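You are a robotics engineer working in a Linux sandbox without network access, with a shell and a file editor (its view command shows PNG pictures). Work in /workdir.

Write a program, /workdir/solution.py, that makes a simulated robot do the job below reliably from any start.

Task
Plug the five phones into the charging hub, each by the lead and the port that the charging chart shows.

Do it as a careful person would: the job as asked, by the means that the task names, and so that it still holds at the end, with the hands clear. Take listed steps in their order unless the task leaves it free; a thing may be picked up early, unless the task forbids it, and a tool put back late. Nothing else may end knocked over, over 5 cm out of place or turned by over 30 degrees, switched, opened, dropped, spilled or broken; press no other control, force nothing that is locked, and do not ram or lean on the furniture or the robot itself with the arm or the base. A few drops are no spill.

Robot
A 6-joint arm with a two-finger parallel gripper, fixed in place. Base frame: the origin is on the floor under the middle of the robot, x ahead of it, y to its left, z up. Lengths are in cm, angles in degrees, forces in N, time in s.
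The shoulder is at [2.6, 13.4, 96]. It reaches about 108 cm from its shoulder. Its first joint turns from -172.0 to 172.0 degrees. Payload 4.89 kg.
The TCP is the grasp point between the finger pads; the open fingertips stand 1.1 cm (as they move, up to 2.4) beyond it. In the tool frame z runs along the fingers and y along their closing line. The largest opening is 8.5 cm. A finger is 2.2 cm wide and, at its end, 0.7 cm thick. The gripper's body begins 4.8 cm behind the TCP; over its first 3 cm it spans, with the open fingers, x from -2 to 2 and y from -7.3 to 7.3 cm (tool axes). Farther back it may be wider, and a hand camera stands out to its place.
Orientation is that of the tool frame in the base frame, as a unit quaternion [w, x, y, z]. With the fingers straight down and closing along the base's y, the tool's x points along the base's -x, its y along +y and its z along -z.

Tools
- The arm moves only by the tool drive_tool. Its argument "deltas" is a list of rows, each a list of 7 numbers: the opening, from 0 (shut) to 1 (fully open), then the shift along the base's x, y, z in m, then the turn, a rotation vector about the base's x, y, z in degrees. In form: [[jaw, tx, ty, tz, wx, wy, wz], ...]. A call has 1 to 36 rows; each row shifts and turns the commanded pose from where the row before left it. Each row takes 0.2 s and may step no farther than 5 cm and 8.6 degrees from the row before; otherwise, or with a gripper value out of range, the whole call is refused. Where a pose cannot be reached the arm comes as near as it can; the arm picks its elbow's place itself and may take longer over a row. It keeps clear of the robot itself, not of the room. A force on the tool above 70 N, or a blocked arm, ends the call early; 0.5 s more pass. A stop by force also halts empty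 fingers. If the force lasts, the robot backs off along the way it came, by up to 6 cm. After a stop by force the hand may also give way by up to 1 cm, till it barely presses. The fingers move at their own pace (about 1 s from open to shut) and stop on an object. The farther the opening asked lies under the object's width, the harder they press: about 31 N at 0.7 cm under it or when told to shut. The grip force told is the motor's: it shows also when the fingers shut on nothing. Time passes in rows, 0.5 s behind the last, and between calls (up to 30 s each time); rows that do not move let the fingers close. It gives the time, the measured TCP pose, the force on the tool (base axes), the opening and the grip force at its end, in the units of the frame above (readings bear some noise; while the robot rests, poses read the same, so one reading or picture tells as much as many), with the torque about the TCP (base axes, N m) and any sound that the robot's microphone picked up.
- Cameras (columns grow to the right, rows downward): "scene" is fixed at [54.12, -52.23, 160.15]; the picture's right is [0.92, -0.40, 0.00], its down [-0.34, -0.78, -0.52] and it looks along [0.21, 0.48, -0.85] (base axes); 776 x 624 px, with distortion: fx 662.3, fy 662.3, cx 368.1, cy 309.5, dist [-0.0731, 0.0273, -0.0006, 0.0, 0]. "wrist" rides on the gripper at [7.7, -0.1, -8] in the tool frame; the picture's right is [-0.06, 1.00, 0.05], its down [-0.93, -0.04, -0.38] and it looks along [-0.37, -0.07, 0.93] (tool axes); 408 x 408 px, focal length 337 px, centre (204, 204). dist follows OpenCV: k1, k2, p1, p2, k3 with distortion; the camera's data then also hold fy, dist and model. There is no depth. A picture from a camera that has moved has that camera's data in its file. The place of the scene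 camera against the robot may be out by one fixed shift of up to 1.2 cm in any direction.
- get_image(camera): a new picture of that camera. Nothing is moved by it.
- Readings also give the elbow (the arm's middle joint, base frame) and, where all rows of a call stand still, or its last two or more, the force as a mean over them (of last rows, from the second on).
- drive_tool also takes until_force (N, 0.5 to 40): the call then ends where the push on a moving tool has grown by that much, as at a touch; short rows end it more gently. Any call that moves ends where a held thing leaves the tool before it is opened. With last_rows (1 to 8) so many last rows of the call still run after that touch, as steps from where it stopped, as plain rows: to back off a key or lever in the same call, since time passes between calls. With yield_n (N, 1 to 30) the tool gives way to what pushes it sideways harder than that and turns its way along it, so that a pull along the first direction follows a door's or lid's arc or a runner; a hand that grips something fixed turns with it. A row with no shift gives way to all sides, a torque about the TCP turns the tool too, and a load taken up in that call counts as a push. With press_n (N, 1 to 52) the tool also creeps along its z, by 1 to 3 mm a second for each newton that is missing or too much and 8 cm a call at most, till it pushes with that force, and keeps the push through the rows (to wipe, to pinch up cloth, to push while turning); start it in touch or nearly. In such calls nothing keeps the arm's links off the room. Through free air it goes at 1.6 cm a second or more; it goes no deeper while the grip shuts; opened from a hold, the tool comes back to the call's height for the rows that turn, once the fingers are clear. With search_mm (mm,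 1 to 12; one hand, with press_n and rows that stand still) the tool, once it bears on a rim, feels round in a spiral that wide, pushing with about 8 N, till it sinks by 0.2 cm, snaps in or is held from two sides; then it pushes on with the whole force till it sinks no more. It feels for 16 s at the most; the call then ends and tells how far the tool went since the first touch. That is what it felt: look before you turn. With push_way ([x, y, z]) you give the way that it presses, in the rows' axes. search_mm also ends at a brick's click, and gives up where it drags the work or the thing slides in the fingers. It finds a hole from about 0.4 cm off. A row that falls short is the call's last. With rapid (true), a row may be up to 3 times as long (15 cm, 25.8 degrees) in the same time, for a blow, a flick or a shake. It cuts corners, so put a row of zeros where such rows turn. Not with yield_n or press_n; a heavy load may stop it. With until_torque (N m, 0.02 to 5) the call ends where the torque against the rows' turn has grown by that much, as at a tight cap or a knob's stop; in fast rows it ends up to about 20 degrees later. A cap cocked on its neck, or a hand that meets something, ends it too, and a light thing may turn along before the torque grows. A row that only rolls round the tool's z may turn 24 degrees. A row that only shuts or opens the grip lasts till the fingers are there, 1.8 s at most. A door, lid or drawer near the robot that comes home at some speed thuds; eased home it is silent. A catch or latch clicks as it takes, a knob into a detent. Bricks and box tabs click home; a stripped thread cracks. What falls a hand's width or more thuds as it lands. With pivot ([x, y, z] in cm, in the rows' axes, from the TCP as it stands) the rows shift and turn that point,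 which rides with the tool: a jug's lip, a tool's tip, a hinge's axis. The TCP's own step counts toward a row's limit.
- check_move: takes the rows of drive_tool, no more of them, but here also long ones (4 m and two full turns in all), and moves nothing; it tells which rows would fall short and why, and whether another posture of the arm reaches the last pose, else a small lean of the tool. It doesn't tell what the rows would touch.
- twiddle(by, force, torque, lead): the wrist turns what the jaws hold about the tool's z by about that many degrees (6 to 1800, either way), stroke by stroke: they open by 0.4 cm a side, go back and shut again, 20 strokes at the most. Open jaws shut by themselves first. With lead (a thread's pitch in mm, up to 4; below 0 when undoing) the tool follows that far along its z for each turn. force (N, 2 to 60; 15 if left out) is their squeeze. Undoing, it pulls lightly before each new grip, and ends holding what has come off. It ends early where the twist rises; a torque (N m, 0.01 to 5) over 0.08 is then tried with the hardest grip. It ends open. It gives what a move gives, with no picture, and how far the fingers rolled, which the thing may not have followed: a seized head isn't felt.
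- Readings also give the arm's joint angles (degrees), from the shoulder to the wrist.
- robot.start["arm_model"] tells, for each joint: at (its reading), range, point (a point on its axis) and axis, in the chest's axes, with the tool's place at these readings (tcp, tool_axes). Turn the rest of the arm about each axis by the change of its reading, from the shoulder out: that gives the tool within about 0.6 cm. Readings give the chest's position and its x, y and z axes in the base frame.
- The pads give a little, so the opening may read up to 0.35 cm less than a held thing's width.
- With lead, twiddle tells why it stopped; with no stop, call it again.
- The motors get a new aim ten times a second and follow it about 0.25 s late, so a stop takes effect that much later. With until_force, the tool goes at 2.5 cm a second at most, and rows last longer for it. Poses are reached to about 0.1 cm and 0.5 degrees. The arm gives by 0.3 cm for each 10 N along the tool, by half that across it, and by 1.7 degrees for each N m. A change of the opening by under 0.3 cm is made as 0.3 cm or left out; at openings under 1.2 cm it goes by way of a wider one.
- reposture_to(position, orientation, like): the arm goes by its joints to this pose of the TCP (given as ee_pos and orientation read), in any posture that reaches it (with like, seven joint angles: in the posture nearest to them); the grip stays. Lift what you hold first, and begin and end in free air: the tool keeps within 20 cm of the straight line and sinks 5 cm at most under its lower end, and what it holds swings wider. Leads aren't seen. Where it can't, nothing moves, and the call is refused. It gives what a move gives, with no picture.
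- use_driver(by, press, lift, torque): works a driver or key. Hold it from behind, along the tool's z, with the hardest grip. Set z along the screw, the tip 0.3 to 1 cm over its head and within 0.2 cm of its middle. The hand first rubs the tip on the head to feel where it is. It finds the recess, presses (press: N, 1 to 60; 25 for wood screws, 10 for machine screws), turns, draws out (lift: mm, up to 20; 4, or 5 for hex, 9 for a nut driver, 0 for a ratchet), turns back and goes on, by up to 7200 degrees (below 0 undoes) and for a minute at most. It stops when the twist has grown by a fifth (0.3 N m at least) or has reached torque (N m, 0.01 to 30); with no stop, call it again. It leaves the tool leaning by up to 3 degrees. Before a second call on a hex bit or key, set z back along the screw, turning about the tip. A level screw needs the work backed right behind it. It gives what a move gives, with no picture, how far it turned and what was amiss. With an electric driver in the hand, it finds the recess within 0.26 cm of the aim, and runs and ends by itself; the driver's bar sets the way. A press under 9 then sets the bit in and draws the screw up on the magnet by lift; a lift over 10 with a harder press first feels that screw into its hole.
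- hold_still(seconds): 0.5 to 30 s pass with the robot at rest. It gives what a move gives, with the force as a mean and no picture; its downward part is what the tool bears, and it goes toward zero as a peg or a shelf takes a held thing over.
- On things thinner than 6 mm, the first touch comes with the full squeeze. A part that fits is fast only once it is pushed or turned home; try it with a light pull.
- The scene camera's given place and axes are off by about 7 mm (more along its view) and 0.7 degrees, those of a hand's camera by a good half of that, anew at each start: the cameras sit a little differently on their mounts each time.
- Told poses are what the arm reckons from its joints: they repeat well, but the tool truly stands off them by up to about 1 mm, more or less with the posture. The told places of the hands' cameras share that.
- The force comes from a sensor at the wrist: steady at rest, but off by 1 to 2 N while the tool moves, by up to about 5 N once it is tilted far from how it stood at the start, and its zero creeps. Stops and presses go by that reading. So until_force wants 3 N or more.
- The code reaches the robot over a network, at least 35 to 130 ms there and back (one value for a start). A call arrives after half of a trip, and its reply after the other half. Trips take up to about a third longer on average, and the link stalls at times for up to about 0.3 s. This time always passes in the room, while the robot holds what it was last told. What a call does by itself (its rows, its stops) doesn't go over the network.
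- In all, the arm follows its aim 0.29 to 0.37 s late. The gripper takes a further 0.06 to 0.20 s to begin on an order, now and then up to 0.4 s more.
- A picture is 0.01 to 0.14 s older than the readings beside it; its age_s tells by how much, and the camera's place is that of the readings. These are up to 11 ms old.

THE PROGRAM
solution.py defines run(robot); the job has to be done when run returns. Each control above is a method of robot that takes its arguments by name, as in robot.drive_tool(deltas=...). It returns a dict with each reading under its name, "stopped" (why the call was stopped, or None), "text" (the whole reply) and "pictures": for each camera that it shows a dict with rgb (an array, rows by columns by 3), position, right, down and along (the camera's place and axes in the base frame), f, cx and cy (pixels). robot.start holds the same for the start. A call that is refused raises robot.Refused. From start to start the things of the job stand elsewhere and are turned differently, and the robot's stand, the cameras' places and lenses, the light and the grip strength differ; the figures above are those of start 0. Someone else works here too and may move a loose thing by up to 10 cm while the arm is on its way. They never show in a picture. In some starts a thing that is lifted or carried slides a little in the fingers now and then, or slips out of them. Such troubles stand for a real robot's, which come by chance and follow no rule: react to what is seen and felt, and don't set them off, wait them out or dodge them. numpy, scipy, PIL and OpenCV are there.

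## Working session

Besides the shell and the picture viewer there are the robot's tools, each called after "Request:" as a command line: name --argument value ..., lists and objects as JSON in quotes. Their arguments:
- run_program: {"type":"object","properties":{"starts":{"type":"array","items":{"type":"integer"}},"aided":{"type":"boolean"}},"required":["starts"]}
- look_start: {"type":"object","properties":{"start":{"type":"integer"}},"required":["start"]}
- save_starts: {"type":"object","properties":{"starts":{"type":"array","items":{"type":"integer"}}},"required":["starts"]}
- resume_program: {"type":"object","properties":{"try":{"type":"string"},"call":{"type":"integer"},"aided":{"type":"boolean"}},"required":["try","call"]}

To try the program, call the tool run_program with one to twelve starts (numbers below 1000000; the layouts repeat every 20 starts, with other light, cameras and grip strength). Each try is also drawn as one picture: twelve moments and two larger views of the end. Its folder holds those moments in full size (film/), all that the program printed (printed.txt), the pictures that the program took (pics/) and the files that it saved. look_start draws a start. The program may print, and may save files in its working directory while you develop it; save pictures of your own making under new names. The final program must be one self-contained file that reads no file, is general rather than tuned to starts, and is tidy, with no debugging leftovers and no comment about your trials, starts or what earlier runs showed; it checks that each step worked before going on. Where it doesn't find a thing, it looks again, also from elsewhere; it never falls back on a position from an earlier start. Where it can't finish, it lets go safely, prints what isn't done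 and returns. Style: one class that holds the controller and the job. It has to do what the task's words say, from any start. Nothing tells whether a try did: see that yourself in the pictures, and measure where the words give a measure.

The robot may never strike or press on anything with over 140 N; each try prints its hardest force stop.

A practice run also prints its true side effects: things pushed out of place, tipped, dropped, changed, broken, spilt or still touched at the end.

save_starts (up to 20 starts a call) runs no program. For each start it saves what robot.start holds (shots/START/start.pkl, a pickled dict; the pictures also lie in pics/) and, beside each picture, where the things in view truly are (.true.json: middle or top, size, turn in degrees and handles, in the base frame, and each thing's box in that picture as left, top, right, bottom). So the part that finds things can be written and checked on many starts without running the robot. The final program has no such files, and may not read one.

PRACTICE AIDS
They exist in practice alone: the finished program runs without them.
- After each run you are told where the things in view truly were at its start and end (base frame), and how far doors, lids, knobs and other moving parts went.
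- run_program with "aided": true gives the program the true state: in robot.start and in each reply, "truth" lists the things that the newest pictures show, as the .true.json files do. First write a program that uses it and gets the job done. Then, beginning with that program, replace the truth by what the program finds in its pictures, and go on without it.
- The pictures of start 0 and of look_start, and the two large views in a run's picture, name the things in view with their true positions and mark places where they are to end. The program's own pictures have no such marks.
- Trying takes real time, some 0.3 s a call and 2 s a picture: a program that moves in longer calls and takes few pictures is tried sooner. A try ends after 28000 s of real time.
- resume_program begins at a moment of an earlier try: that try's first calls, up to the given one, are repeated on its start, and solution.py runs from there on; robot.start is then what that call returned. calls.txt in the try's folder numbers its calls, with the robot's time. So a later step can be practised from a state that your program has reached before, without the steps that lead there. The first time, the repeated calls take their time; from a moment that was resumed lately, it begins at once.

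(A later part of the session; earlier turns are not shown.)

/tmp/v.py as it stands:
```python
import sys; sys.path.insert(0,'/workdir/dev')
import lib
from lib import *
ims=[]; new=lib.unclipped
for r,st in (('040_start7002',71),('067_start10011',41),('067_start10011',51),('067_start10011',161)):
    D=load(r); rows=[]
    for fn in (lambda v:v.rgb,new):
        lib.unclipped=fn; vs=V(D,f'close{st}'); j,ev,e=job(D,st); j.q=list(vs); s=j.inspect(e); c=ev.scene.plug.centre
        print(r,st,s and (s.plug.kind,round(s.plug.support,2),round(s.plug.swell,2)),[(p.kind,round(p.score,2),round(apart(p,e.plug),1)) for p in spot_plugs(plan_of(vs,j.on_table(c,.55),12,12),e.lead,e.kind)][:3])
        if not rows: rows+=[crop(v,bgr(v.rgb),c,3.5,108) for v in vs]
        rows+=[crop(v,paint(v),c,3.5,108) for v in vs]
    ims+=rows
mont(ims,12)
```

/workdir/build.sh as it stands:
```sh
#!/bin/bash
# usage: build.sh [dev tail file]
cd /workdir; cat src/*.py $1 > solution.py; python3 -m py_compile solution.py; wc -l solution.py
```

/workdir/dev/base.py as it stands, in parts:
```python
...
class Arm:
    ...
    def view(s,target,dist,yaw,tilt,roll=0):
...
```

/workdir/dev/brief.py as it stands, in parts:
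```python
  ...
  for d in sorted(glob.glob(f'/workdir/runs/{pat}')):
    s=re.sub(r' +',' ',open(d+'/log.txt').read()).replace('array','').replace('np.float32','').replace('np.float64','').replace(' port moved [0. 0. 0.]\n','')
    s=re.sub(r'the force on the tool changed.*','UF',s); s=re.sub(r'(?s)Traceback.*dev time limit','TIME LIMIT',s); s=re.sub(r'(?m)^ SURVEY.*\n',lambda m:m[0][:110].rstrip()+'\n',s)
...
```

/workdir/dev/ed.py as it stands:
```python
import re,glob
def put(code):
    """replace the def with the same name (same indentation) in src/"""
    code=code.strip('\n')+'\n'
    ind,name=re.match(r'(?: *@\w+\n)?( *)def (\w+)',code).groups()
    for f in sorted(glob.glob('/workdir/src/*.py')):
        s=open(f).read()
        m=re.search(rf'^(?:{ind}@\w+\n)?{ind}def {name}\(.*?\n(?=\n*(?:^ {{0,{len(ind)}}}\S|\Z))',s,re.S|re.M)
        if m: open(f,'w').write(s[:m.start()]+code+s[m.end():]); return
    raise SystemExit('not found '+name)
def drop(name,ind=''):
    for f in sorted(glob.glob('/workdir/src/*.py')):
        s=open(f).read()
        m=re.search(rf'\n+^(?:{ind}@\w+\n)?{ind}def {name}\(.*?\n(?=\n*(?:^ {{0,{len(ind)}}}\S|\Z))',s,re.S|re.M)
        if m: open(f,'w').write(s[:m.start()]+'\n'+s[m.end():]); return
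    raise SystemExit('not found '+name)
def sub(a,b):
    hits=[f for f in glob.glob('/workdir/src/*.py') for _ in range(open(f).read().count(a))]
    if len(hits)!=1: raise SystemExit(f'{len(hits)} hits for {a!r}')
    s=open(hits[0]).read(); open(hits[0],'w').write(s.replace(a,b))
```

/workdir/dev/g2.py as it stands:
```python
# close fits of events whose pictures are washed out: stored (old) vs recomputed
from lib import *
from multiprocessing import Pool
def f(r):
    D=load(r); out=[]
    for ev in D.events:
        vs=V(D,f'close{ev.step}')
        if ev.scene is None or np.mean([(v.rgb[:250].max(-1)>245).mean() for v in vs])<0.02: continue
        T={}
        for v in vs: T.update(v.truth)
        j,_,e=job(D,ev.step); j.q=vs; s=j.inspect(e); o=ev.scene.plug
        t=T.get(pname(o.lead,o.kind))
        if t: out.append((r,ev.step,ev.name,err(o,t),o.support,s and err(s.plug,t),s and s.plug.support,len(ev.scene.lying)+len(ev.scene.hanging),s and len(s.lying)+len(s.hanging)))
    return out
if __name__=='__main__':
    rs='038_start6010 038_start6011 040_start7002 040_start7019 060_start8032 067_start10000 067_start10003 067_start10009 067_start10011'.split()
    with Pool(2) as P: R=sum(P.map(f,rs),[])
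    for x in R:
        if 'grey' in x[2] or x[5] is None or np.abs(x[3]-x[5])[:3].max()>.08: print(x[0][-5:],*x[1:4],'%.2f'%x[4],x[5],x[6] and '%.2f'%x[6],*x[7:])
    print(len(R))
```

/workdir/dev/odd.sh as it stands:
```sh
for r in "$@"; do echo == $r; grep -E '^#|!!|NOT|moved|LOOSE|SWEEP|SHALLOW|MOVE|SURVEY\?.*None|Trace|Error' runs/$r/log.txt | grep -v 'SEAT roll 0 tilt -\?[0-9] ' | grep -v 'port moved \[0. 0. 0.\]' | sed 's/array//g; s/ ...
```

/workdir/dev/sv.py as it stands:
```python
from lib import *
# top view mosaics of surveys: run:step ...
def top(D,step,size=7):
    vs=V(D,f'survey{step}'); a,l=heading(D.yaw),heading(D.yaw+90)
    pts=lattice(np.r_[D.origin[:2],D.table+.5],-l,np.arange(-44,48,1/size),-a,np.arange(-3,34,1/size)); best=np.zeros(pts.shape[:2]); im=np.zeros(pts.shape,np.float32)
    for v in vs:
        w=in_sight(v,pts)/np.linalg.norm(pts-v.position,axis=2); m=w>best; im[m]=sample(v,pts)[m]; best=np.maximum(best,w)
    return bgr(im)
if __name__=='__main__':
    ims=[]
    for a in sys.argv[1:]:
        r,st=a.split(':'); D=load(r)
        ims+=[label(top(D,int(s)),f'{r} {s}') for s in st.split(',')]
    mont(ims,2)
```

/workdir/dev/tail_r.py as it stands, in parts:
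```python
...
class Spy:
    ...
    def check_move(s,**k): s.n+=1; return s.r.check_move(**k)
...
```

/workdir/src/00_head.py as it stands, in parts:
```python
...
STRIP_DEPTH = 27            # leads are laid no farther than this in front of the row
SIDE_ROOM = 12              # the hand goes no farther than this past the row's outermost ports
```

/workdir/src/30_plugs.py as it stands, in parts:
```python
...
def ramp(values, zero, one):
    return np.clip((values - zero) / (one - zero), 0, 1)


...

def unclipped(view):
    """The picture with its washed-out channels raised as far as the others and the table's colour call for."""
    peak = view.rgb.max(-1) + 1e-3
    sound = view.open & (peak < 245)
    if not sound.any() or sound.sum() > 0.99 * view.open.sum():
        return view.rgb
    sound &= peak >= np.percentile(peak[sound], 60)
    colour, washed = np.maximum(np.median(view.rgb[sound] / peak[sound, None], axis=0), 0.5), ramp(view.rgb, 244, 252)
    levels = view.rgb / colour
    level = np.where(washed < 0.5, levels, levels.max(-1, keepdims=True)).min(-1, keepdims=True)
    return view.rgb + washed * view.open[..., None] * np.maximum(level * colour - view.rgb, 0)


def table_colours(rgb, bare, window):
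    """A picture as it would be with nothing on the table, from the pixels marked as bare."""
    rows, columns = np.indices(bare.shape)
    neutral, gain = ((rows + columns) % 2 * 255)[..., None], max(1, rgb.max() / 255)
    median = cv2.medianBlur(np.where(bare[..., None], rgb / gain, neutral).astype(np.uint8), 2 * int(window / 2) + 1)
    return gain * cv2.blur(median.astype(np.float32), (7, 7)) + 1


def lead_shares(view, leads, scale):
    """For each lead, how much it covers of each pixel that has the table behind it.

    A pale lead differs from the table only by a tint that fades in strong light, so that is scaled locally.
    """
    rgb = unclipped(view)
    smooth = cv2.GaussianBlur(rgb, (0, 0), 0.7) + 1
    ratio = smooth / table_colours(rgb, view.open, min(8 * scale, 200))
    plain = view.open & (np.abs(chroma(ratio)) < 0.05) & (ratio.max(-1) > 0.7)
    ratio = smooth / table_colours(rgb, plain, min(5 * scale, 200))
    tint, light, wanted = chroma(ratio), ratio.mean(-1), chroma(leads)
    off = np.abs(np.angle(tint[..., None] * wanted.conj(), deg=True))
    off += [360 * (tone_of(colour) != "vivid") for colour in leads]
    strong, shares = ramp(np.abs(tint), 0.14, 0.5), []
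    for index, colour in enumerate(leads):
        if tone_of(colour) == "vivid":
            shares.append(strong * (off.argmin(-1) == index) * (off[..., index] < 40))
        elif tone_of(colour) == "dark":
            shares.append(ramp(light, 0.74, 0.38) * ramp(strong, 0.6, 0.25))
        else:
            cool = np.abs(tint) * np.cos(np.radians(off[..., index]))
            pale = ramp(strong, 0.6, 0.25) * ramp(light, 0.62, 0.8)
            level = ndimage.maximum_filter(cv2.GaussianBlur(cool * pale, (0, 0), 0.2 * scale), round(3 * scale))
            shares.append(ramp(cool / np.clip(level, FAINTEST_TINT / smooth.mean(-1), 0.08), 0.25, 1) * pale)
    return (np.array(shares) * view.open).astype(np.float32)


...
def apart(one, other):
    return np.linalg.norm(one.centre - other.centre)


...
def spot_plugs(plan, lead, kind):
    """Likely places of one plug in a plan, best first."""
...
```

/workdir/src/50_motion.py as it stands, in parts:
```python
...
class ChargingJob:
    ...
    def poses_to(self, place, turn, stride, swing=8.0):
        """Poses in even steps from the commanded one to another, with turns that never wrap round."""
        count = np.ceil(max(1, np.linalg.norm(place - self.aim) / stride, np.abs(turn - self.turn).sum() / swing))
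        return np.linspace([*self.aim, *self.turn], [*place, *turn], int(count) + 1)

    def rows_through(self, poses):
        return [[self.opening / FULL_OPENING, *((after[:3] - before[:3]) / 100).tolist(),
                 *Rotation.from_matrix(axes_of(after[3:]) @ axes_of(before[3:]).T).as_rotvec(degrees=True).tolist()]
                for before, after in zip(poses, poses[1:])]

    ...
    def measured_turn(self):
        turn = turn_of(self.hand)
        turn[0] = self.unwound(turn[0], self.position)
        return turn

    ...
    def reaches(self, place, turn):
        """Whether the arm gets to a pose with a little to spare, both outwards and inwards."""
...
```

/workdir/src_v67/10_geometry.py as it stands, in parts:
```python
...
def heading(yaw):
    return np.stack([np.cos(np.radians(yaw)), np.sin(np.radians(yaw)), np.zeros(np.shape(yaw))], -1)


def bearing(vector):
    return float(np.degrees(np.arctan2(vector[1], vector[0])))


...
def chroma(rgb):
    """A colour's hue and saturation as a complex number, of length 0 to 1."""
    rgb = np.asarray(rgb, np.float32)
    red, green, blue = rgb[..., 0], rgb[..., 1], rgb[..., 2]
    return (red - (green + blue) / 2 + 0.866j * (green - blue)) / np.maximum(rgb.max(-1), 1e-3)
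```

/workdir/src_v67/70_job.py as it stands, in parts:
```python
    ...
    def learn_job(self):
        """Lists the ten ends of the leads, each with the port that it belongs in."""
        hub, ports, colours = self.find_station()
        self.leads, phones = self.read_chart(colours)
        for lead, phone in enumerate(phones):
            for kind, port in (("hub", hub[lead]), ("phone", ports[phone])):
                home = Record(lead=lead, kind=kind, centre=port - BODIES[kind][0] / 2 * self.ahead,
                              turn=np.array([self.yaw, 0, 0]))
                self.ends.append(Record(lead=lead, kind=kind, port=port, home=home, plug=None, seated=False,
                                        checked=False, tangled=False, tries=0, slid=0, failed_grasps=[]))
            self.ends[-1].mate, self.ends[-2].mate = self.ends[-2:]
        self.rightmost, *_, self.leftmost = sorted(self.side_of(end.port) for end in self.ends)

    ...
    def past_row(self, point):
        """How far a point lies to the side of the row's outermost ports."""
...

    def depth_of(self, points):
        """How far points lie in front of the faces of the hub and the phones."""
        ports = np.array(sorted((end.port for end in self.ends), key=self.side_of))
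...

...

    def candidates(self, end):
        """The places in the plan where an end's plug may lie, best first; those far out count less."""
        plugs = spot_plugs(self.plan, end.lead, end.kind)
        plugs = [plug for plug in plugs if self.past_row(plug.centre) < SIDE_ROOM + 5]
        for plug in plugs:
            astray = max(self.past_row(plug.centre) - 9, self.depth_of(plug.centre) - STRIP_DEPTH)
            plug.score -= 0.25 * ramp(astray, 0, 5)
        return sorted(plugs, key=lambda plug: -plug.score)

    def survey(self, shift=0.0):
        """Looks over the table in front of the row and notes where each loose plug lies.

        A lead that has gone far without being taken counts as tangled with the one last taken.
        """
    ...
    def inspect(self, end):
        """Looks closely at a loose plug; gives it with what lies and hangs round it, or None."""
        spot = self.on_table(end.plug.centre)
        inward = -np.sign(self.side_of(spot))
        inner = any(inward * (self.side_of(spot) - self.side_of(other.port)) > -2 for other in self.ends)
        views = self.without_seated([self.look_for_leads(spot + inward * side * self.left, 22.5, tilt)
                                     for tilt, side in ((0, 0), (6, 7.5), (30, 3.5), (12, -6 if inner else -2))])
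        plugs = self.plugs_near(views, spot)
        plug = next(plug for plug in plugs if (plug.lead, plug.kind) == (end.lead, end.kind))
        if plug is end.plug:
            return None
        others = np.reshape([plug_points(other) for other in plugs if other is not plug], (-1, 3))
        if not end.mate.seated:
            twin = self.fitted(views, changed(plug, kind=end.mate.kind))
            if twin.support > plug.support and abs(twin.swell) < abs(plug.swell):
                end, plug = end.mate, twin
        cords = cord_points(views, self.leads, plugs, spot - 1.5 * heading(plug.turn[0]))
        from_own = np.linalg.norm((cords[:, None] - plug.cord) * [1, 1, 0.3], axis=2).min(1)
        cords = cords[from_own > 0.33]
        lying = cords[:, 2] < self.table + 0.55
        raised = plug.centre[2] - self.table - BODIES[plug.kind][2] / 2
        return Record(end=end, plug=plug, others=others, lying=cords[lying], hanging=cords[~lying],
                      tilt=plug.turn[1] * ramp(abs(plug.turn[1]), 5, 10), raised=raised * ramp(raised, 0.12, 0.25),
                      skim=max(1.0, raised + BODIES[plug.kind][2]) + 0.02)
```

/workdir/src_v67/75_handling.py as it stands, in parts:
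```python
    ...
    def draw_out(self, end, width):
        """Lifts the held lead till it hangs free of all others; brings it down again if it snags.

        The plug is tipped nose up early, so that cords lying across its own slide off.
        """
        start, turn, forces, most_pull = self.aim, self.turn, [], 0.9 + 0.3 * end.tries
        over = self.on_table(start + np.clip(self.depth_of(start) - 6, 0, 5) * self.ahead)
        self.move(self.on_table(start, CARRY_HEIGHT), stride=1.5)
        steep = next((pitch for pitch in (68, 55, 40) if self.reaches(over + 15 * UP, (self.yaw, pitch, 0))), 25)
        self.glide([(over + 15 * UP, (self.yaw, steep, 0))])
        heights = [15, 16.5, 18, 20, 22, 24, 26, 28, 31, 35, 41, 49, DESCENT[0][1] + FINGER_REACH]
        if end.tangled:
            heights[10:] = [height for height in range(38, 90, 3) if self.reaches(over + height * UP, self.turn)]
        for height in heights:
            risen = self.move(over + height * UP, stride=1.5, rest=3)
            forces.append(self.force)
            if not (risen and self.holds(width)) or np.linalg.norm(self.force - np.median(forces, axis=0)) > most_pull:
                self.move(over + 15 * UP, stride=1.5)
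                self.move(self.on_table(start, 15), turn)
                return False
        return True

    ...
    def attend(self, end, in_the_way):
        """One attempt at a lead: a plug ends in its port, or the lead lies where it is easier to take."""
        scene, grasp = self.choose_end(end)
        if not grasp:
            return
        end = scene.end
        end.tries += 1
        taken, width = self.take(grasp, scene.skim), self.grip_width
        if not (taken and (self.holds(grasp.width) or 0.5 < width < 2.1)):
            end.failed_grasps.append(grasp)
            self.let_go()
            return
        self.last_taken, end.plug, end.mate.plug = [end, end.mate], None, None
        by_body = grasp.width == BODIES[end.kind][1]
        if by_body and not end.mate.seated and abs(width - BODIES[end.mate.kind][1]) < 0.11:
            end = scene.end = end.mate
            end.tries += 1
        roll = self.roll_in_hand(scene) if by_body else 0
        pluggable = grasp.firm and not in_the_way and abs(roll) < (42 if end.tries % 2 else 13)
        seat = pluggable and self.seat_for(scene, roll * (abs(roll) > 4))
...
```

View /workdir/my/m.png

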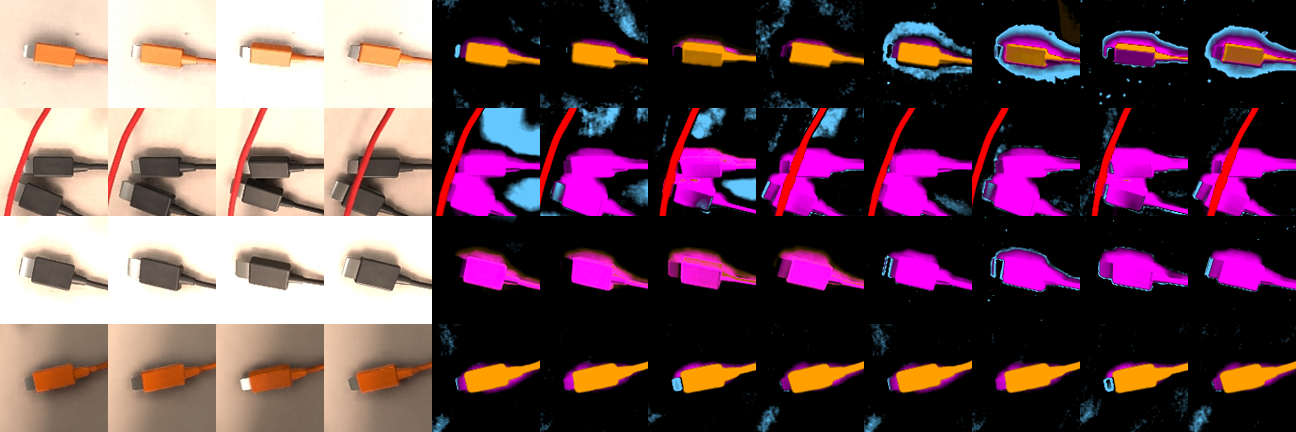

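```bash
cd /workdir && cat > /tmp/e.py <<'E'
import sys; sys.path.insert(0,'/workdir/dev')
from ed import *
put('''
def unclipped(view):
    """The picture with its washed-out channels raised as far as the others and the table's colour call for."""
    peak = view.rgb.max(-1)
    bright = view.open & (peak > 205) & (peak < 245) & (np.abs(chroma(view.rgb)) < 0.35)
    if min(bright.sum(), (view.open & (peak >= 245)).sum()) < 200:
        return view.rgb
    colour, washed = np.median(view.rgb[bright] / peak[bright, None], axis=0), ramp(view.rgb, 244, 252)
    levels = view.rgb / colour
    level = np.where(washed < 0.5, levels, levels.max(-1, keepdims=True)).min(-1, keepdims=True)
    return view.rgb + washed * view.open[..., None] * np.maximum(level * colour - view.rgb, 0)
''')
sub('''    ratio = smooth / table_colours(rgb, plain, min(5 * scale, 200))
    tint, light, wanted = chroma(ratio), ratio.mean(-1), chroma(leads)
''','''    table = table_colours(rgb, plain, min(5 * scale, 200))
    tint, light, wanted = chroma(smooth / table), (smooth / np.minimum(table, 256)).mean(-1), chroma(leads)
''')
E
python3 /tmp/e.py; python3 /tmp/v.py | sed 's/np.float..//g' | cut -c1-60; cd dev; python3 g2.py | grep -v 'None None'; python3 g1.py new
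```

```text
040_start7002 71 ('phone', (0.9), (-0.0)) [('phone', (1.16),
040_start7002 71 ('phone', (0.89), (-0.02)) [('phone', (1.13
067_start10011 41 ('phone', (0.56), (0.11)) [('phone', (0.92
067_start10011 41 ('phone', (0.56), (0.11)) [('phone', (0.92
067_start10011 51 ('hub', (0.69), (0.07)) [('hub', (1.08), (
067_start10011 51 ('hub', (0.84), (-0.04)) [('hub', (1.11), 
067_start10011 161 ('hub', (0.81), (-0.15)) [('hub', (1.16),
067_start10011 161 ('hub', (0.81), (-0.16)) [('hub', (1.16),
t6010 51 wide grey plug [ 0.04  0.01 -0.1   0.47] 0.93 [ 0.04  0.01 -0.12  0.17] 0.99 46 37
t6010 71 small grey plug [ 0.05 -0.03 -0.03 -0.16] 0.62 [ 0.07 -0.06 -0.05 -0.19] 0.94 23 11
t6011 71 small grey plug [-0.07  0.11 -0.02 -0.06] 0.92 [-0.07  0.11 -0.02  0.22] 0.94 20 21
t7002 41 wide grey plug [ 0.02 -0.04 -0.03  0.34] 0.90 [ 0.01 -0.06 -0.03  0.65] 0.98 231 231
t7002 51 small grey plug [ 0.05 -0.07 -0.2  -0.66] 0.61 [ 0.04 -0.1  -0.19 -0.38] 0.96 0 17
t7019 71 wide grey plug [ 0.   -0.02 -0.06 -0.16] 0.92 [ 0.01 -0.02 -0.06 -0.24] 1.00 23 21
t7019 81 small grey plug [-0.01 -0.03 -0.09 -0.9 ] 0.87 [-0.02 -0.06 -0.05 -0.18] 0.86 12 12
t8032 61 wide grey plug [-0.08 -0.03 -0.15  0.54] 0.93 [-0.08 -0.04 -0.15  0.48] 0.93 115 118
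t8032 71 small grey plug [ 0.02 -0.02 -0.16  0.22] 0.98 [ 0.01 -0.02 -0.16  0.27] 0.98 25 18
10000 51 wide grey plug [-0.06 -0.1  -0.09  0.39] 0.93 [-0.05 -0.1  -0.09  0.36] 0.92 69 66
10000 61 small grey plug [ 0.24 -0.13 -0.09 -0.51] 0.87 [ 0.25 -0.13 -0.08 -0.73] 0.87 20 16
10003 31 wide grey plug [ 0.01  0.07 -0.08 -1.05] 0.92 [ 0.01  0.07 -0.08 -1.  ] 0.92 209 209
10003 51 small grey plug [-0.06 -0.03  0.08 -0.39] 0.99 [-0.06 -0.03  0.08 -0.49] 0.99 24 22
10003 131 small black plug [ 0.02 -0.22 -0.31  1.06] 0.58 [ 0.02 -0.16 -0.42  0.72] 0.58 27 29
10009 101 wide grey plug [-0.05  0.06 -0.    0.8 ] 0.95 [-0.05  0.06 -0.01  0.78] 0.95 234 233
10011 51 wide black plug [-0.05 -0.25 -0.06 -1.28] 0.69 [-0.01 -0.05 -0.07  1.53] 0.84 0 12
10011 81 wide grey plug [ 0.03  0.01 -0.14 -0.66] 0.86 [ 0.03  0.01 -0.14 -0.58] 0.97 140 10
10011 161 wide orange plug [ 0.08 -0.01 -0.02  0.11] 0.87 [ 0.36 -0.02  0.    0.11] 0.81 608 582
78
('038_start6011', 1) [1.15 0.   1.02 0.  ] ['wide orange plug', 'small orange plug']
('067_start10011', 1) [1.1  0.   0.99 0.  ] ['wide orange plug', 'small orange plug']
('067_start10011', 5) [1.14 0.   1.   0.4 ] ['wide orange plug', 'small orange plug']
('067_start10011', 6) [0.99 0.   1.02 0.  ] ['wide orange plug', 'small orange plug']
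('067_start10011', 7) [0.8  0.   0.93 0.  ] ['wide orange plug', 'small orange plug']
('067_start10011', 8) [1.07 0.   1.02 0.  ] ['wide orange plug', 'small orange plug']
mean [1.1  0.16]
```

View /workdir/my/m.png

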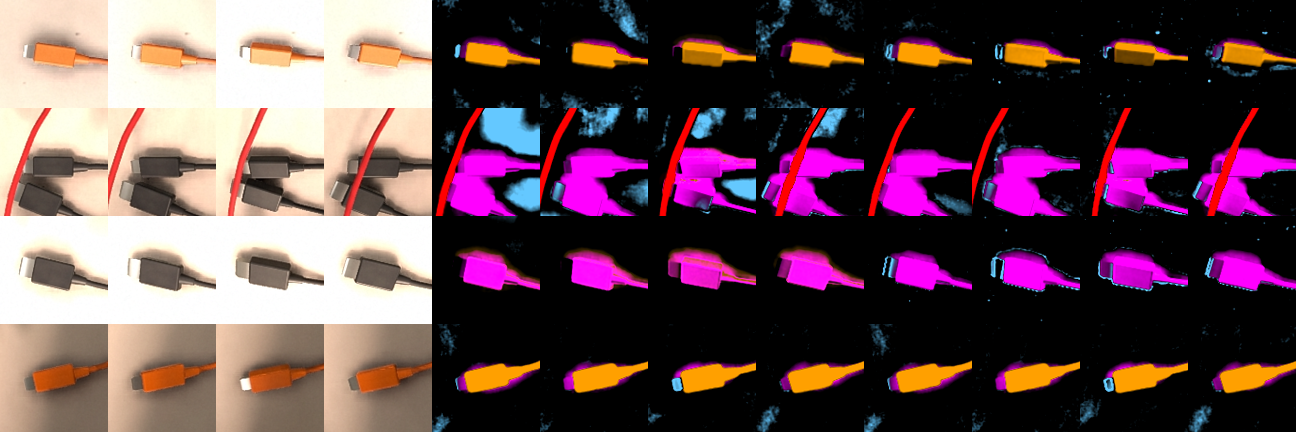

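```bash
cd /workdir && cat > dev/tail_x.py <<'E'


def run(robot):
    j=ChargingJob(robot); j.turn=j.measured_turn()
    for turn in ((-120,-22,39),(-120,0,0)):
        place=j.aim+[-9.28,21.7,-.4]; spare = 1.5 * heading(bearing(place))
        poses = [*j.poses_to(place + spare, np.array(turn, float), 100.0, 45.0), np.r_[place - spare, turn]]
        print(len(poses)-1,repr(robot.check_move(deltas=j.rows_through(poses)))[:900])
E
./build.sh dev/tail_x.py; python3 dev/sv.py 067_start10003:3,4,10,11,12,13,14,15; awk '/^#10 /{p=1} p' runs/067_start10003/log.txt | grep -v '^      ' | sed 's/array//g; s/np.float64//g; s/  */ /g' | cut -c1-130 | grep -v 'take\|NOT'
```

```text
1607 solution.py
#10 t=889 call=702 black 
 101 wide black plug side 28.6 depth 15.5 yaw 30 
 fit z 0.64 [31. -9. -2.] sup 0.81 sw -0.02 (([-0.05, 0.06, 0.08]), 1, 82) | shift -0.29 skew 0 pitch 0 open 2.50 cost 0.0 
 !!SEAT roll 0 tilt -8 raised 0.11 [ 4.62 7.77 -0.14]
 draw 68 [0.3 0.1 0.1 0.4 0.4 0.1 0.3 0.1 0.1 0.3 0.1 0.4] False
 held -85.0 [ 0.35 -0.05 -1.89] 90 to home [-1.57 -0.13 0.05]
 after -85.0 [ 0.33 -0.06 -2.08] 93 to home [ 0.04 -0.06 -0.15]
 laid cost 0.1 bend -110 side 31 depth 21 off [ 7.1 -0.7 0.7] yaw -126 90 h 1.3
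#11 t=992 call=774 black 
 111 small black plug side 24.9 depth 24.6 yaw 82 
 fit z 0.77 [82. 2. -2.] sup 0.62 sw 0.02 (([-0.24, 0.29, 0.1 ]), 133, 90) | shift -0.20 skew 0 pitch 0 open 2.05 cost 0.0 
 !!TOPPLE h -90.0 1.3
#12 t=1060 call=831 black 
 121 small black plug side 25.5 depth 20.7 yaw 68 
 fit z 0.70 [65. 1. 2.] sup 0.66 sw -0.02 (([-0.16, 0.4 , 0.06]), 139, 90) | shift -0.20 skew 0 pitch 0 open 2.05 cost 0.0 
 fit z 0.69 [65. 1. 2.] sup 0.66 sw -0.02 (([0.14, 0.3 , 0.06]), 118, 90) | shift -0.20 skew -180 pitch 0 open 2.05 cost 4.0 LOOSE
 !!TOPPLE h 90.0 1.5
#13 t=1161 call=905 black 
 131 small black plug side -33.1 depth 23.0 yaw -112 
 fit z 0.34 [-111. -1. -11.] sup 0.58 sw 0.12 (([-0.25, -0.03, -0.31]), 1, 90) | shift -0.20 skew 0 pitch 0 open 2.05 cost 0.0 
 !!SEAT roll -32 tilt -0 raised -0.00 None
 !!TOPPLE h -32 1.5
 MOVE False 945 [44.6, 26.83, 75.96] [-0.8, -1.8, 5.6] None row 12: the force on the tool changed by as much as was asked; t
#14 t=1235 call=963 black 
 141 small black plug side 22.6 depth 24.1 yaw 60 
 fit z 0.08 [57. -2. 7.] sup 0.65 sw 0.02 (([-0.05, 0.37, -0.66]), -179, 90) | shift -0.20 skew 0 pitch 0 open 2.05 cost 0.0 
 !!TOPPLE h -90.0 0.8
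#15 t=1305 call=1020 black 
 151 small black plug side 26.5 depth 24.0 yaw 90 
 fit z 0.22 [86. 3. -3.] sup 0.85 sw 0.02 (([-0.03, 0.27, -0.13]), 180, 90) | shift -0.20 skew 0 pitch 0 open 2.05 cost 0.0 
 held 95.0 [-0.01 -0.02 -2.08] 90 to home [-1.56 0.04 -0.05]
 after 95.0 [-0.02 0.03 -2.13] 90 to home [-0.06 0.02 -0.05]
 CHECK h0 0.03/-0.09 p0 0.05/0.11 h1 0.03/-0.00 p1 0.02/-0.01 h2 -0.02/-0.03 p2 0.01/0.11 h3 0.02/-0.05 p3 0.06/0.06 h4 0.06/-0.05
```

Request:
resume_program --try "060_start9017" --call 133

```text
start 9017: the program crashed; ended at 149 s after 0 calls; force stops 0; side effects: charge lead green a is still touched; picture: runs/068_start9017/film.png
truly, at the start (base frame, cm): red lead middle [66.9, -1.0, 73.9]; wide red plug middle [78.0, 1.9, 74.2], turned -121.0 degrees; small red plug middle [79.9, -4.3, 74.1], turned -69.0 degrees; green lead middle [72.5, 6.5, 74.1]; wide green plug middle [78.2, 15.4, 74.2], turned -74.0 degrees; small green plug middle [86.9, 12.1, 74.1], turned -66.0 degrees; grey lead middle [60.6, -21.9, 73.9]; wide grey plug middle [66.4, -10.4, 74.2], turned -2.0 degrees; small grey plug middle [70.2, -16.6, 74.3], turned -86.0 degrees; black lead middle [72.2, -15.5, 74.0]; wide black plug middle [82.1, -6.7, 74.2], turned -63.0 degrees; small black plug middle [85.0, -12.6, 74.1], turned -63.0 degrees; orange lead middle [70.3, 32.3, 73.9]; wide orange plug middle [80.7, 25.3, 74.2], turned -148.0 degrees; small orange plug middle [75.8, 20.4, 74.1], turned -171.0 degrees
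truly, at the end (base frame, cm): red lead middle [66.9, -1.0, 73.9]; wide red plug middle [78.1, 2.0, 74.2], turned -120.0 degrees; small red plug middle [79.9, -4.3, 74.1], turned -69.0 degrees; green lead middle [83.8, 15.1, 109.1]; wide green plug middle [85.0, 15.7, 132.5], turned -88.0 degrees; small green plug middle [85.0, 13.3, 85.6], turned 98.0 degrees; grey lead middle [60.6, -21.9, 73.9]; wide grey plug middle [66.4, -10.4, 74.2], turned -2.0 degrees; small grey plug middle [70.2, -16.6, 74.3], turned -86.0 degrees; black lead middle [72.2, -15.5, 74.0]; wide black plug middle [82.1, -6.7, 74.2], turned -63.0 degrees; small black plug middle [85.0, -12.6, 74.1], turned -63.0 degrees; orange lead middle [70.3, 32.3, 73.9]; wide orange plug middle [80.7, 25.3, 74.2], turned -148.0 degrees; small orange plug middle [75.8, 20.4, 74.1], turned -171.0 degrees
Traceback (most recent call last):
  File "solution.py", line 1603, in run
    j=ChargingJob(robot); j.turn=j.measured_turn()
  File "solution.py", line 700, in __init__
    self.eye = self.as_seen_from_hand(self.make_view(robot.start["pictures"]["wrist"]))
                                                     ~~~~~~~~~~~~~~~~~~~~~~~^^^^^^^^^
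KeyError: 'wrist'
```

View /workdir/my/m.png

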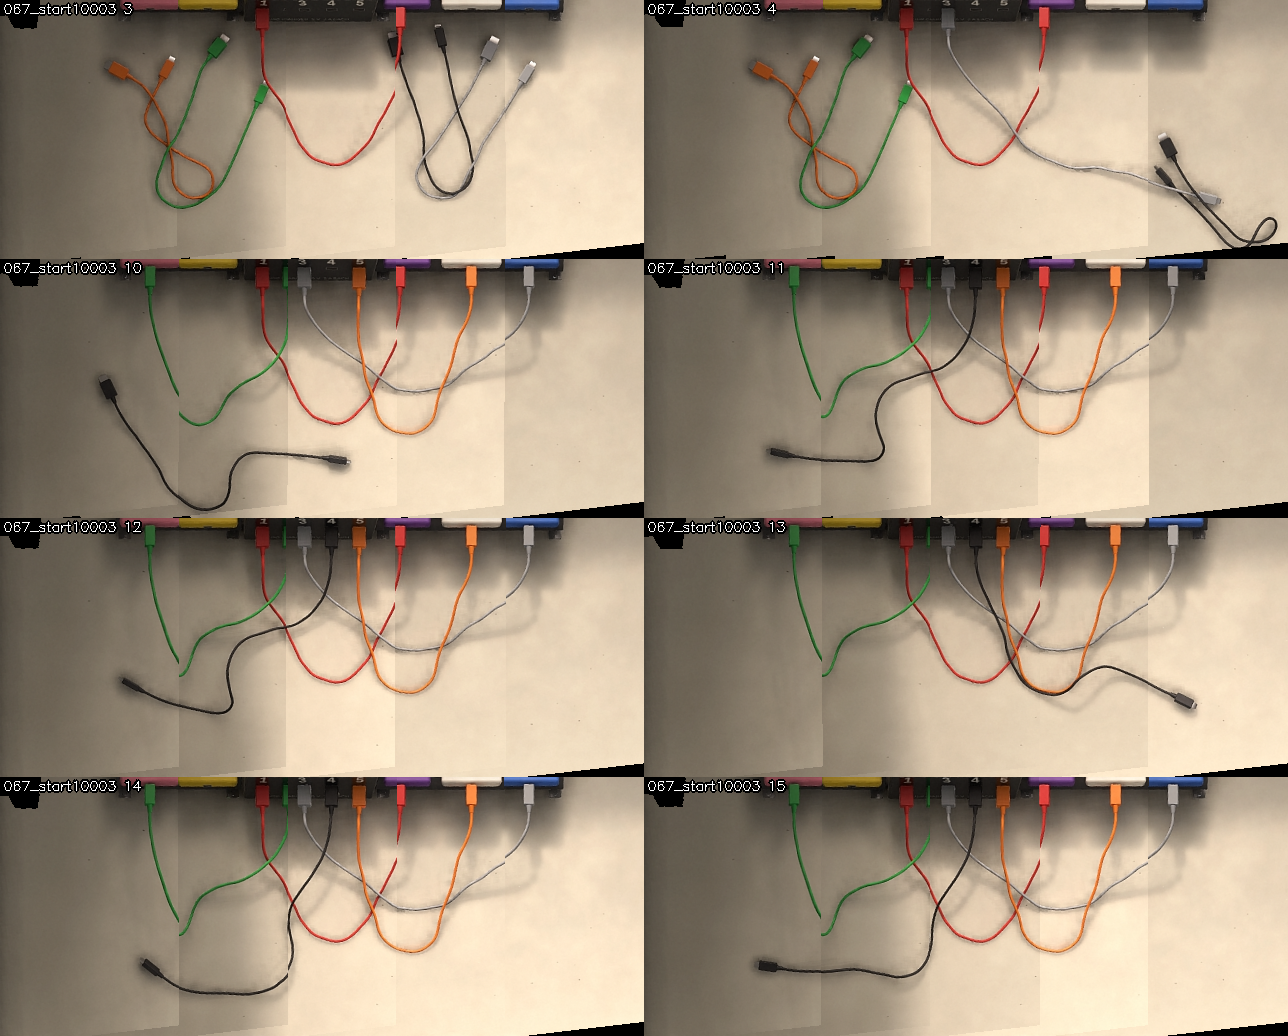

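```bash
cd /workdir && sed -i 's/    j=ChargingJob(robot);/    robot.start["pictures"]=robot.get_image(camera="wrist")["pictures"]; j=ChargingJob(robot);/' dev/tail_x.py && ./build.sh dev/tail_x.py
```

```text
1607 solution.py
```

Request:
resume_program --try "060_start9017" --call 133

```text
start 9017: the program ran to its end; ended at 149 s after 3 calls; force stops 0; side effects: charge lead green a is still touched; picture: runs/069_start9017/film.png
truly, at the start (base frame, cm): red lead middle [66.9, -1.0, 73.9]; wide red plug middle [78.0, 1.9, 74.2], turned -121.0 degrees; small red plug middle [79.9, -4.3, 74.1], turned -69.0 degrees; green lead middle [72.5, 6.5, 74.1]; wide green plug middle [78.2, 15.4, 74.2], turned -74.0 degrees; small green plug middle [86.9, 12.1, 74.1], turned -66.0 degrees; grey lead middle [60.6, -21.9, 73.9]; wide grey plug middle [66.4, -10.4, 74.2], turned -2.0 degrees; small grey plug middle [70.2, -16.6, 74.3], turned -86.0 degrees; black lead middle [72.2, -15.5, 74.0]; wide black plug middle [82.1, -6.7, 74.2], turned -63.0 degrees; small black plug middle [85.0, -12.6, 74.1], turned -63.0 degrees; orange lead middle [70.3, 32.3, 73.9]; wide orange plug middle [80.7, 25.3, 74.2], turned -148.0 degrees; small orange plug middle [75.8, 20.4, 74.1], turned -171.0 degrees
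truly, at the end (base frame, cm): red lead middle [66.9, -1.0, 73.9]; wide red plug middle [78.1, 2.0, 74.2], turned -120.0 degrees; small red plug middle [79.9, -4.3, 74.1], turned -69.0 degrees; green lead middle [83.7, 15.2, 109.1]; wide green plug middle [85.0, 15.7, 132.5], turned -88.0 degrees; small green plug middle [84.6, 13.6, 85.6], turned 97.0 degrees; grey lead middle [60.6, -21.9, 73.9]; wide grey plug middle [66.4, -10.4, 74.2], turned -2.0 degrees; small grey plug middle [70.2, -16.6, 74.3], turned -86.0 degrees; black lead middle [72.2, -15.5, 74.0]; wide black plug middle [82.1, -6.7, 74.2], turned -63.0 degrees; small black plug middle [85.0, -12.6, 74.1], turned -63.0 degrees; orange lead middle [70.3, 32.3, 73.9]; wide orange plug middle [80.7, 25.3, 74.2], turned -148.0 degrees; small orange plug middle [75.8, 20.4, 74.1], turned -171.0 degrees
7 {'stopped': None, 'text': 'every row is in reach', 'every row is in reach': '', 'pictures': {}}
6 {'stopped': None, 'text': 'would fall short: row 3, 4, 5, 6 (row 3: joint 3 at its end (1 is at the shoulder); short by 4.2 cm and 25.0 degrees; no clear posture reaches the last pose from here; it does with the tool turned by [8.0, -29.0, 0.0] degrees about the base axes)', 'would fall short': 'row 3, 4, 5, 6 (row 3: joint 3 at its end (1 is at the shoulder); short by 4.2 cm and 25.0 degrees; no clear posture reaches the last pose from here; it does with the tool turned by [8.0, -29.0, 0.0] degrees about the base axes)', 'pictures': {}}
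```

```bash
cd /workdir && cat > /tmp/e.py <<'E'
import sys; sys.path.insert(0,'/workdir/dev')
from ed import *
sub('heights[10:] = [height','heights[10:-1] = [height')
sub('''        The plug is tipped nose up early, so that cords lying across its own slide off.
''','''        The plug is tipped nose up early, so that cords lying across its own slide off.
        A tangled lead first goes as high as the arm reaches.
''')
sub('''checked=False, tangled=False, tries=0, slid=0, failed_grasps=[]))''','''checked=False, tangled=False, tries=0, slid=0, failed_grasps=[], phantoms=[]))''')
put('''
    def candidates(self, end):
        """The places in the plan where an end's plug may lie, best first.

        Those far out count less, and so do those where it was sought in vain before.
        """
        plugs = spot_plugs(self.plan, end.lead, end.kind)
        plugs = [plug for plug in plugs if self.past_row(plug.centre) < SIDE_ROOM + 5]
        for plug in plugs:
            astray = max(self.past_row(plug.centre) - 9, self.depth_of(plug.centre) - STRIP_DEPTH)
            plug.score -= 0.25 * ramp(astray, 0, 5) + 0.15 * any(apart(plug, phantom) < 2 for phantom in end.phantoms)
        return sorted(plugs, key=lambda plug: -plug.score)
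''')
sub('''        if plug is end.plug:
            return None''','''        if plug is end.plug:
            end.phantoms.append(plug)
            return None''')
sub('''            end.failed_grasps.append(grasp)
''','''            end.failed_grasps.append(grasp)
            end.phantoms += [scene.plug] * (taken and width < 0.1)
''')
E
python3 /tmp/e.py && ./build.sh dev/tail.py && awk 'length>120' src/*.py
```

```text
1717 solution.py
```

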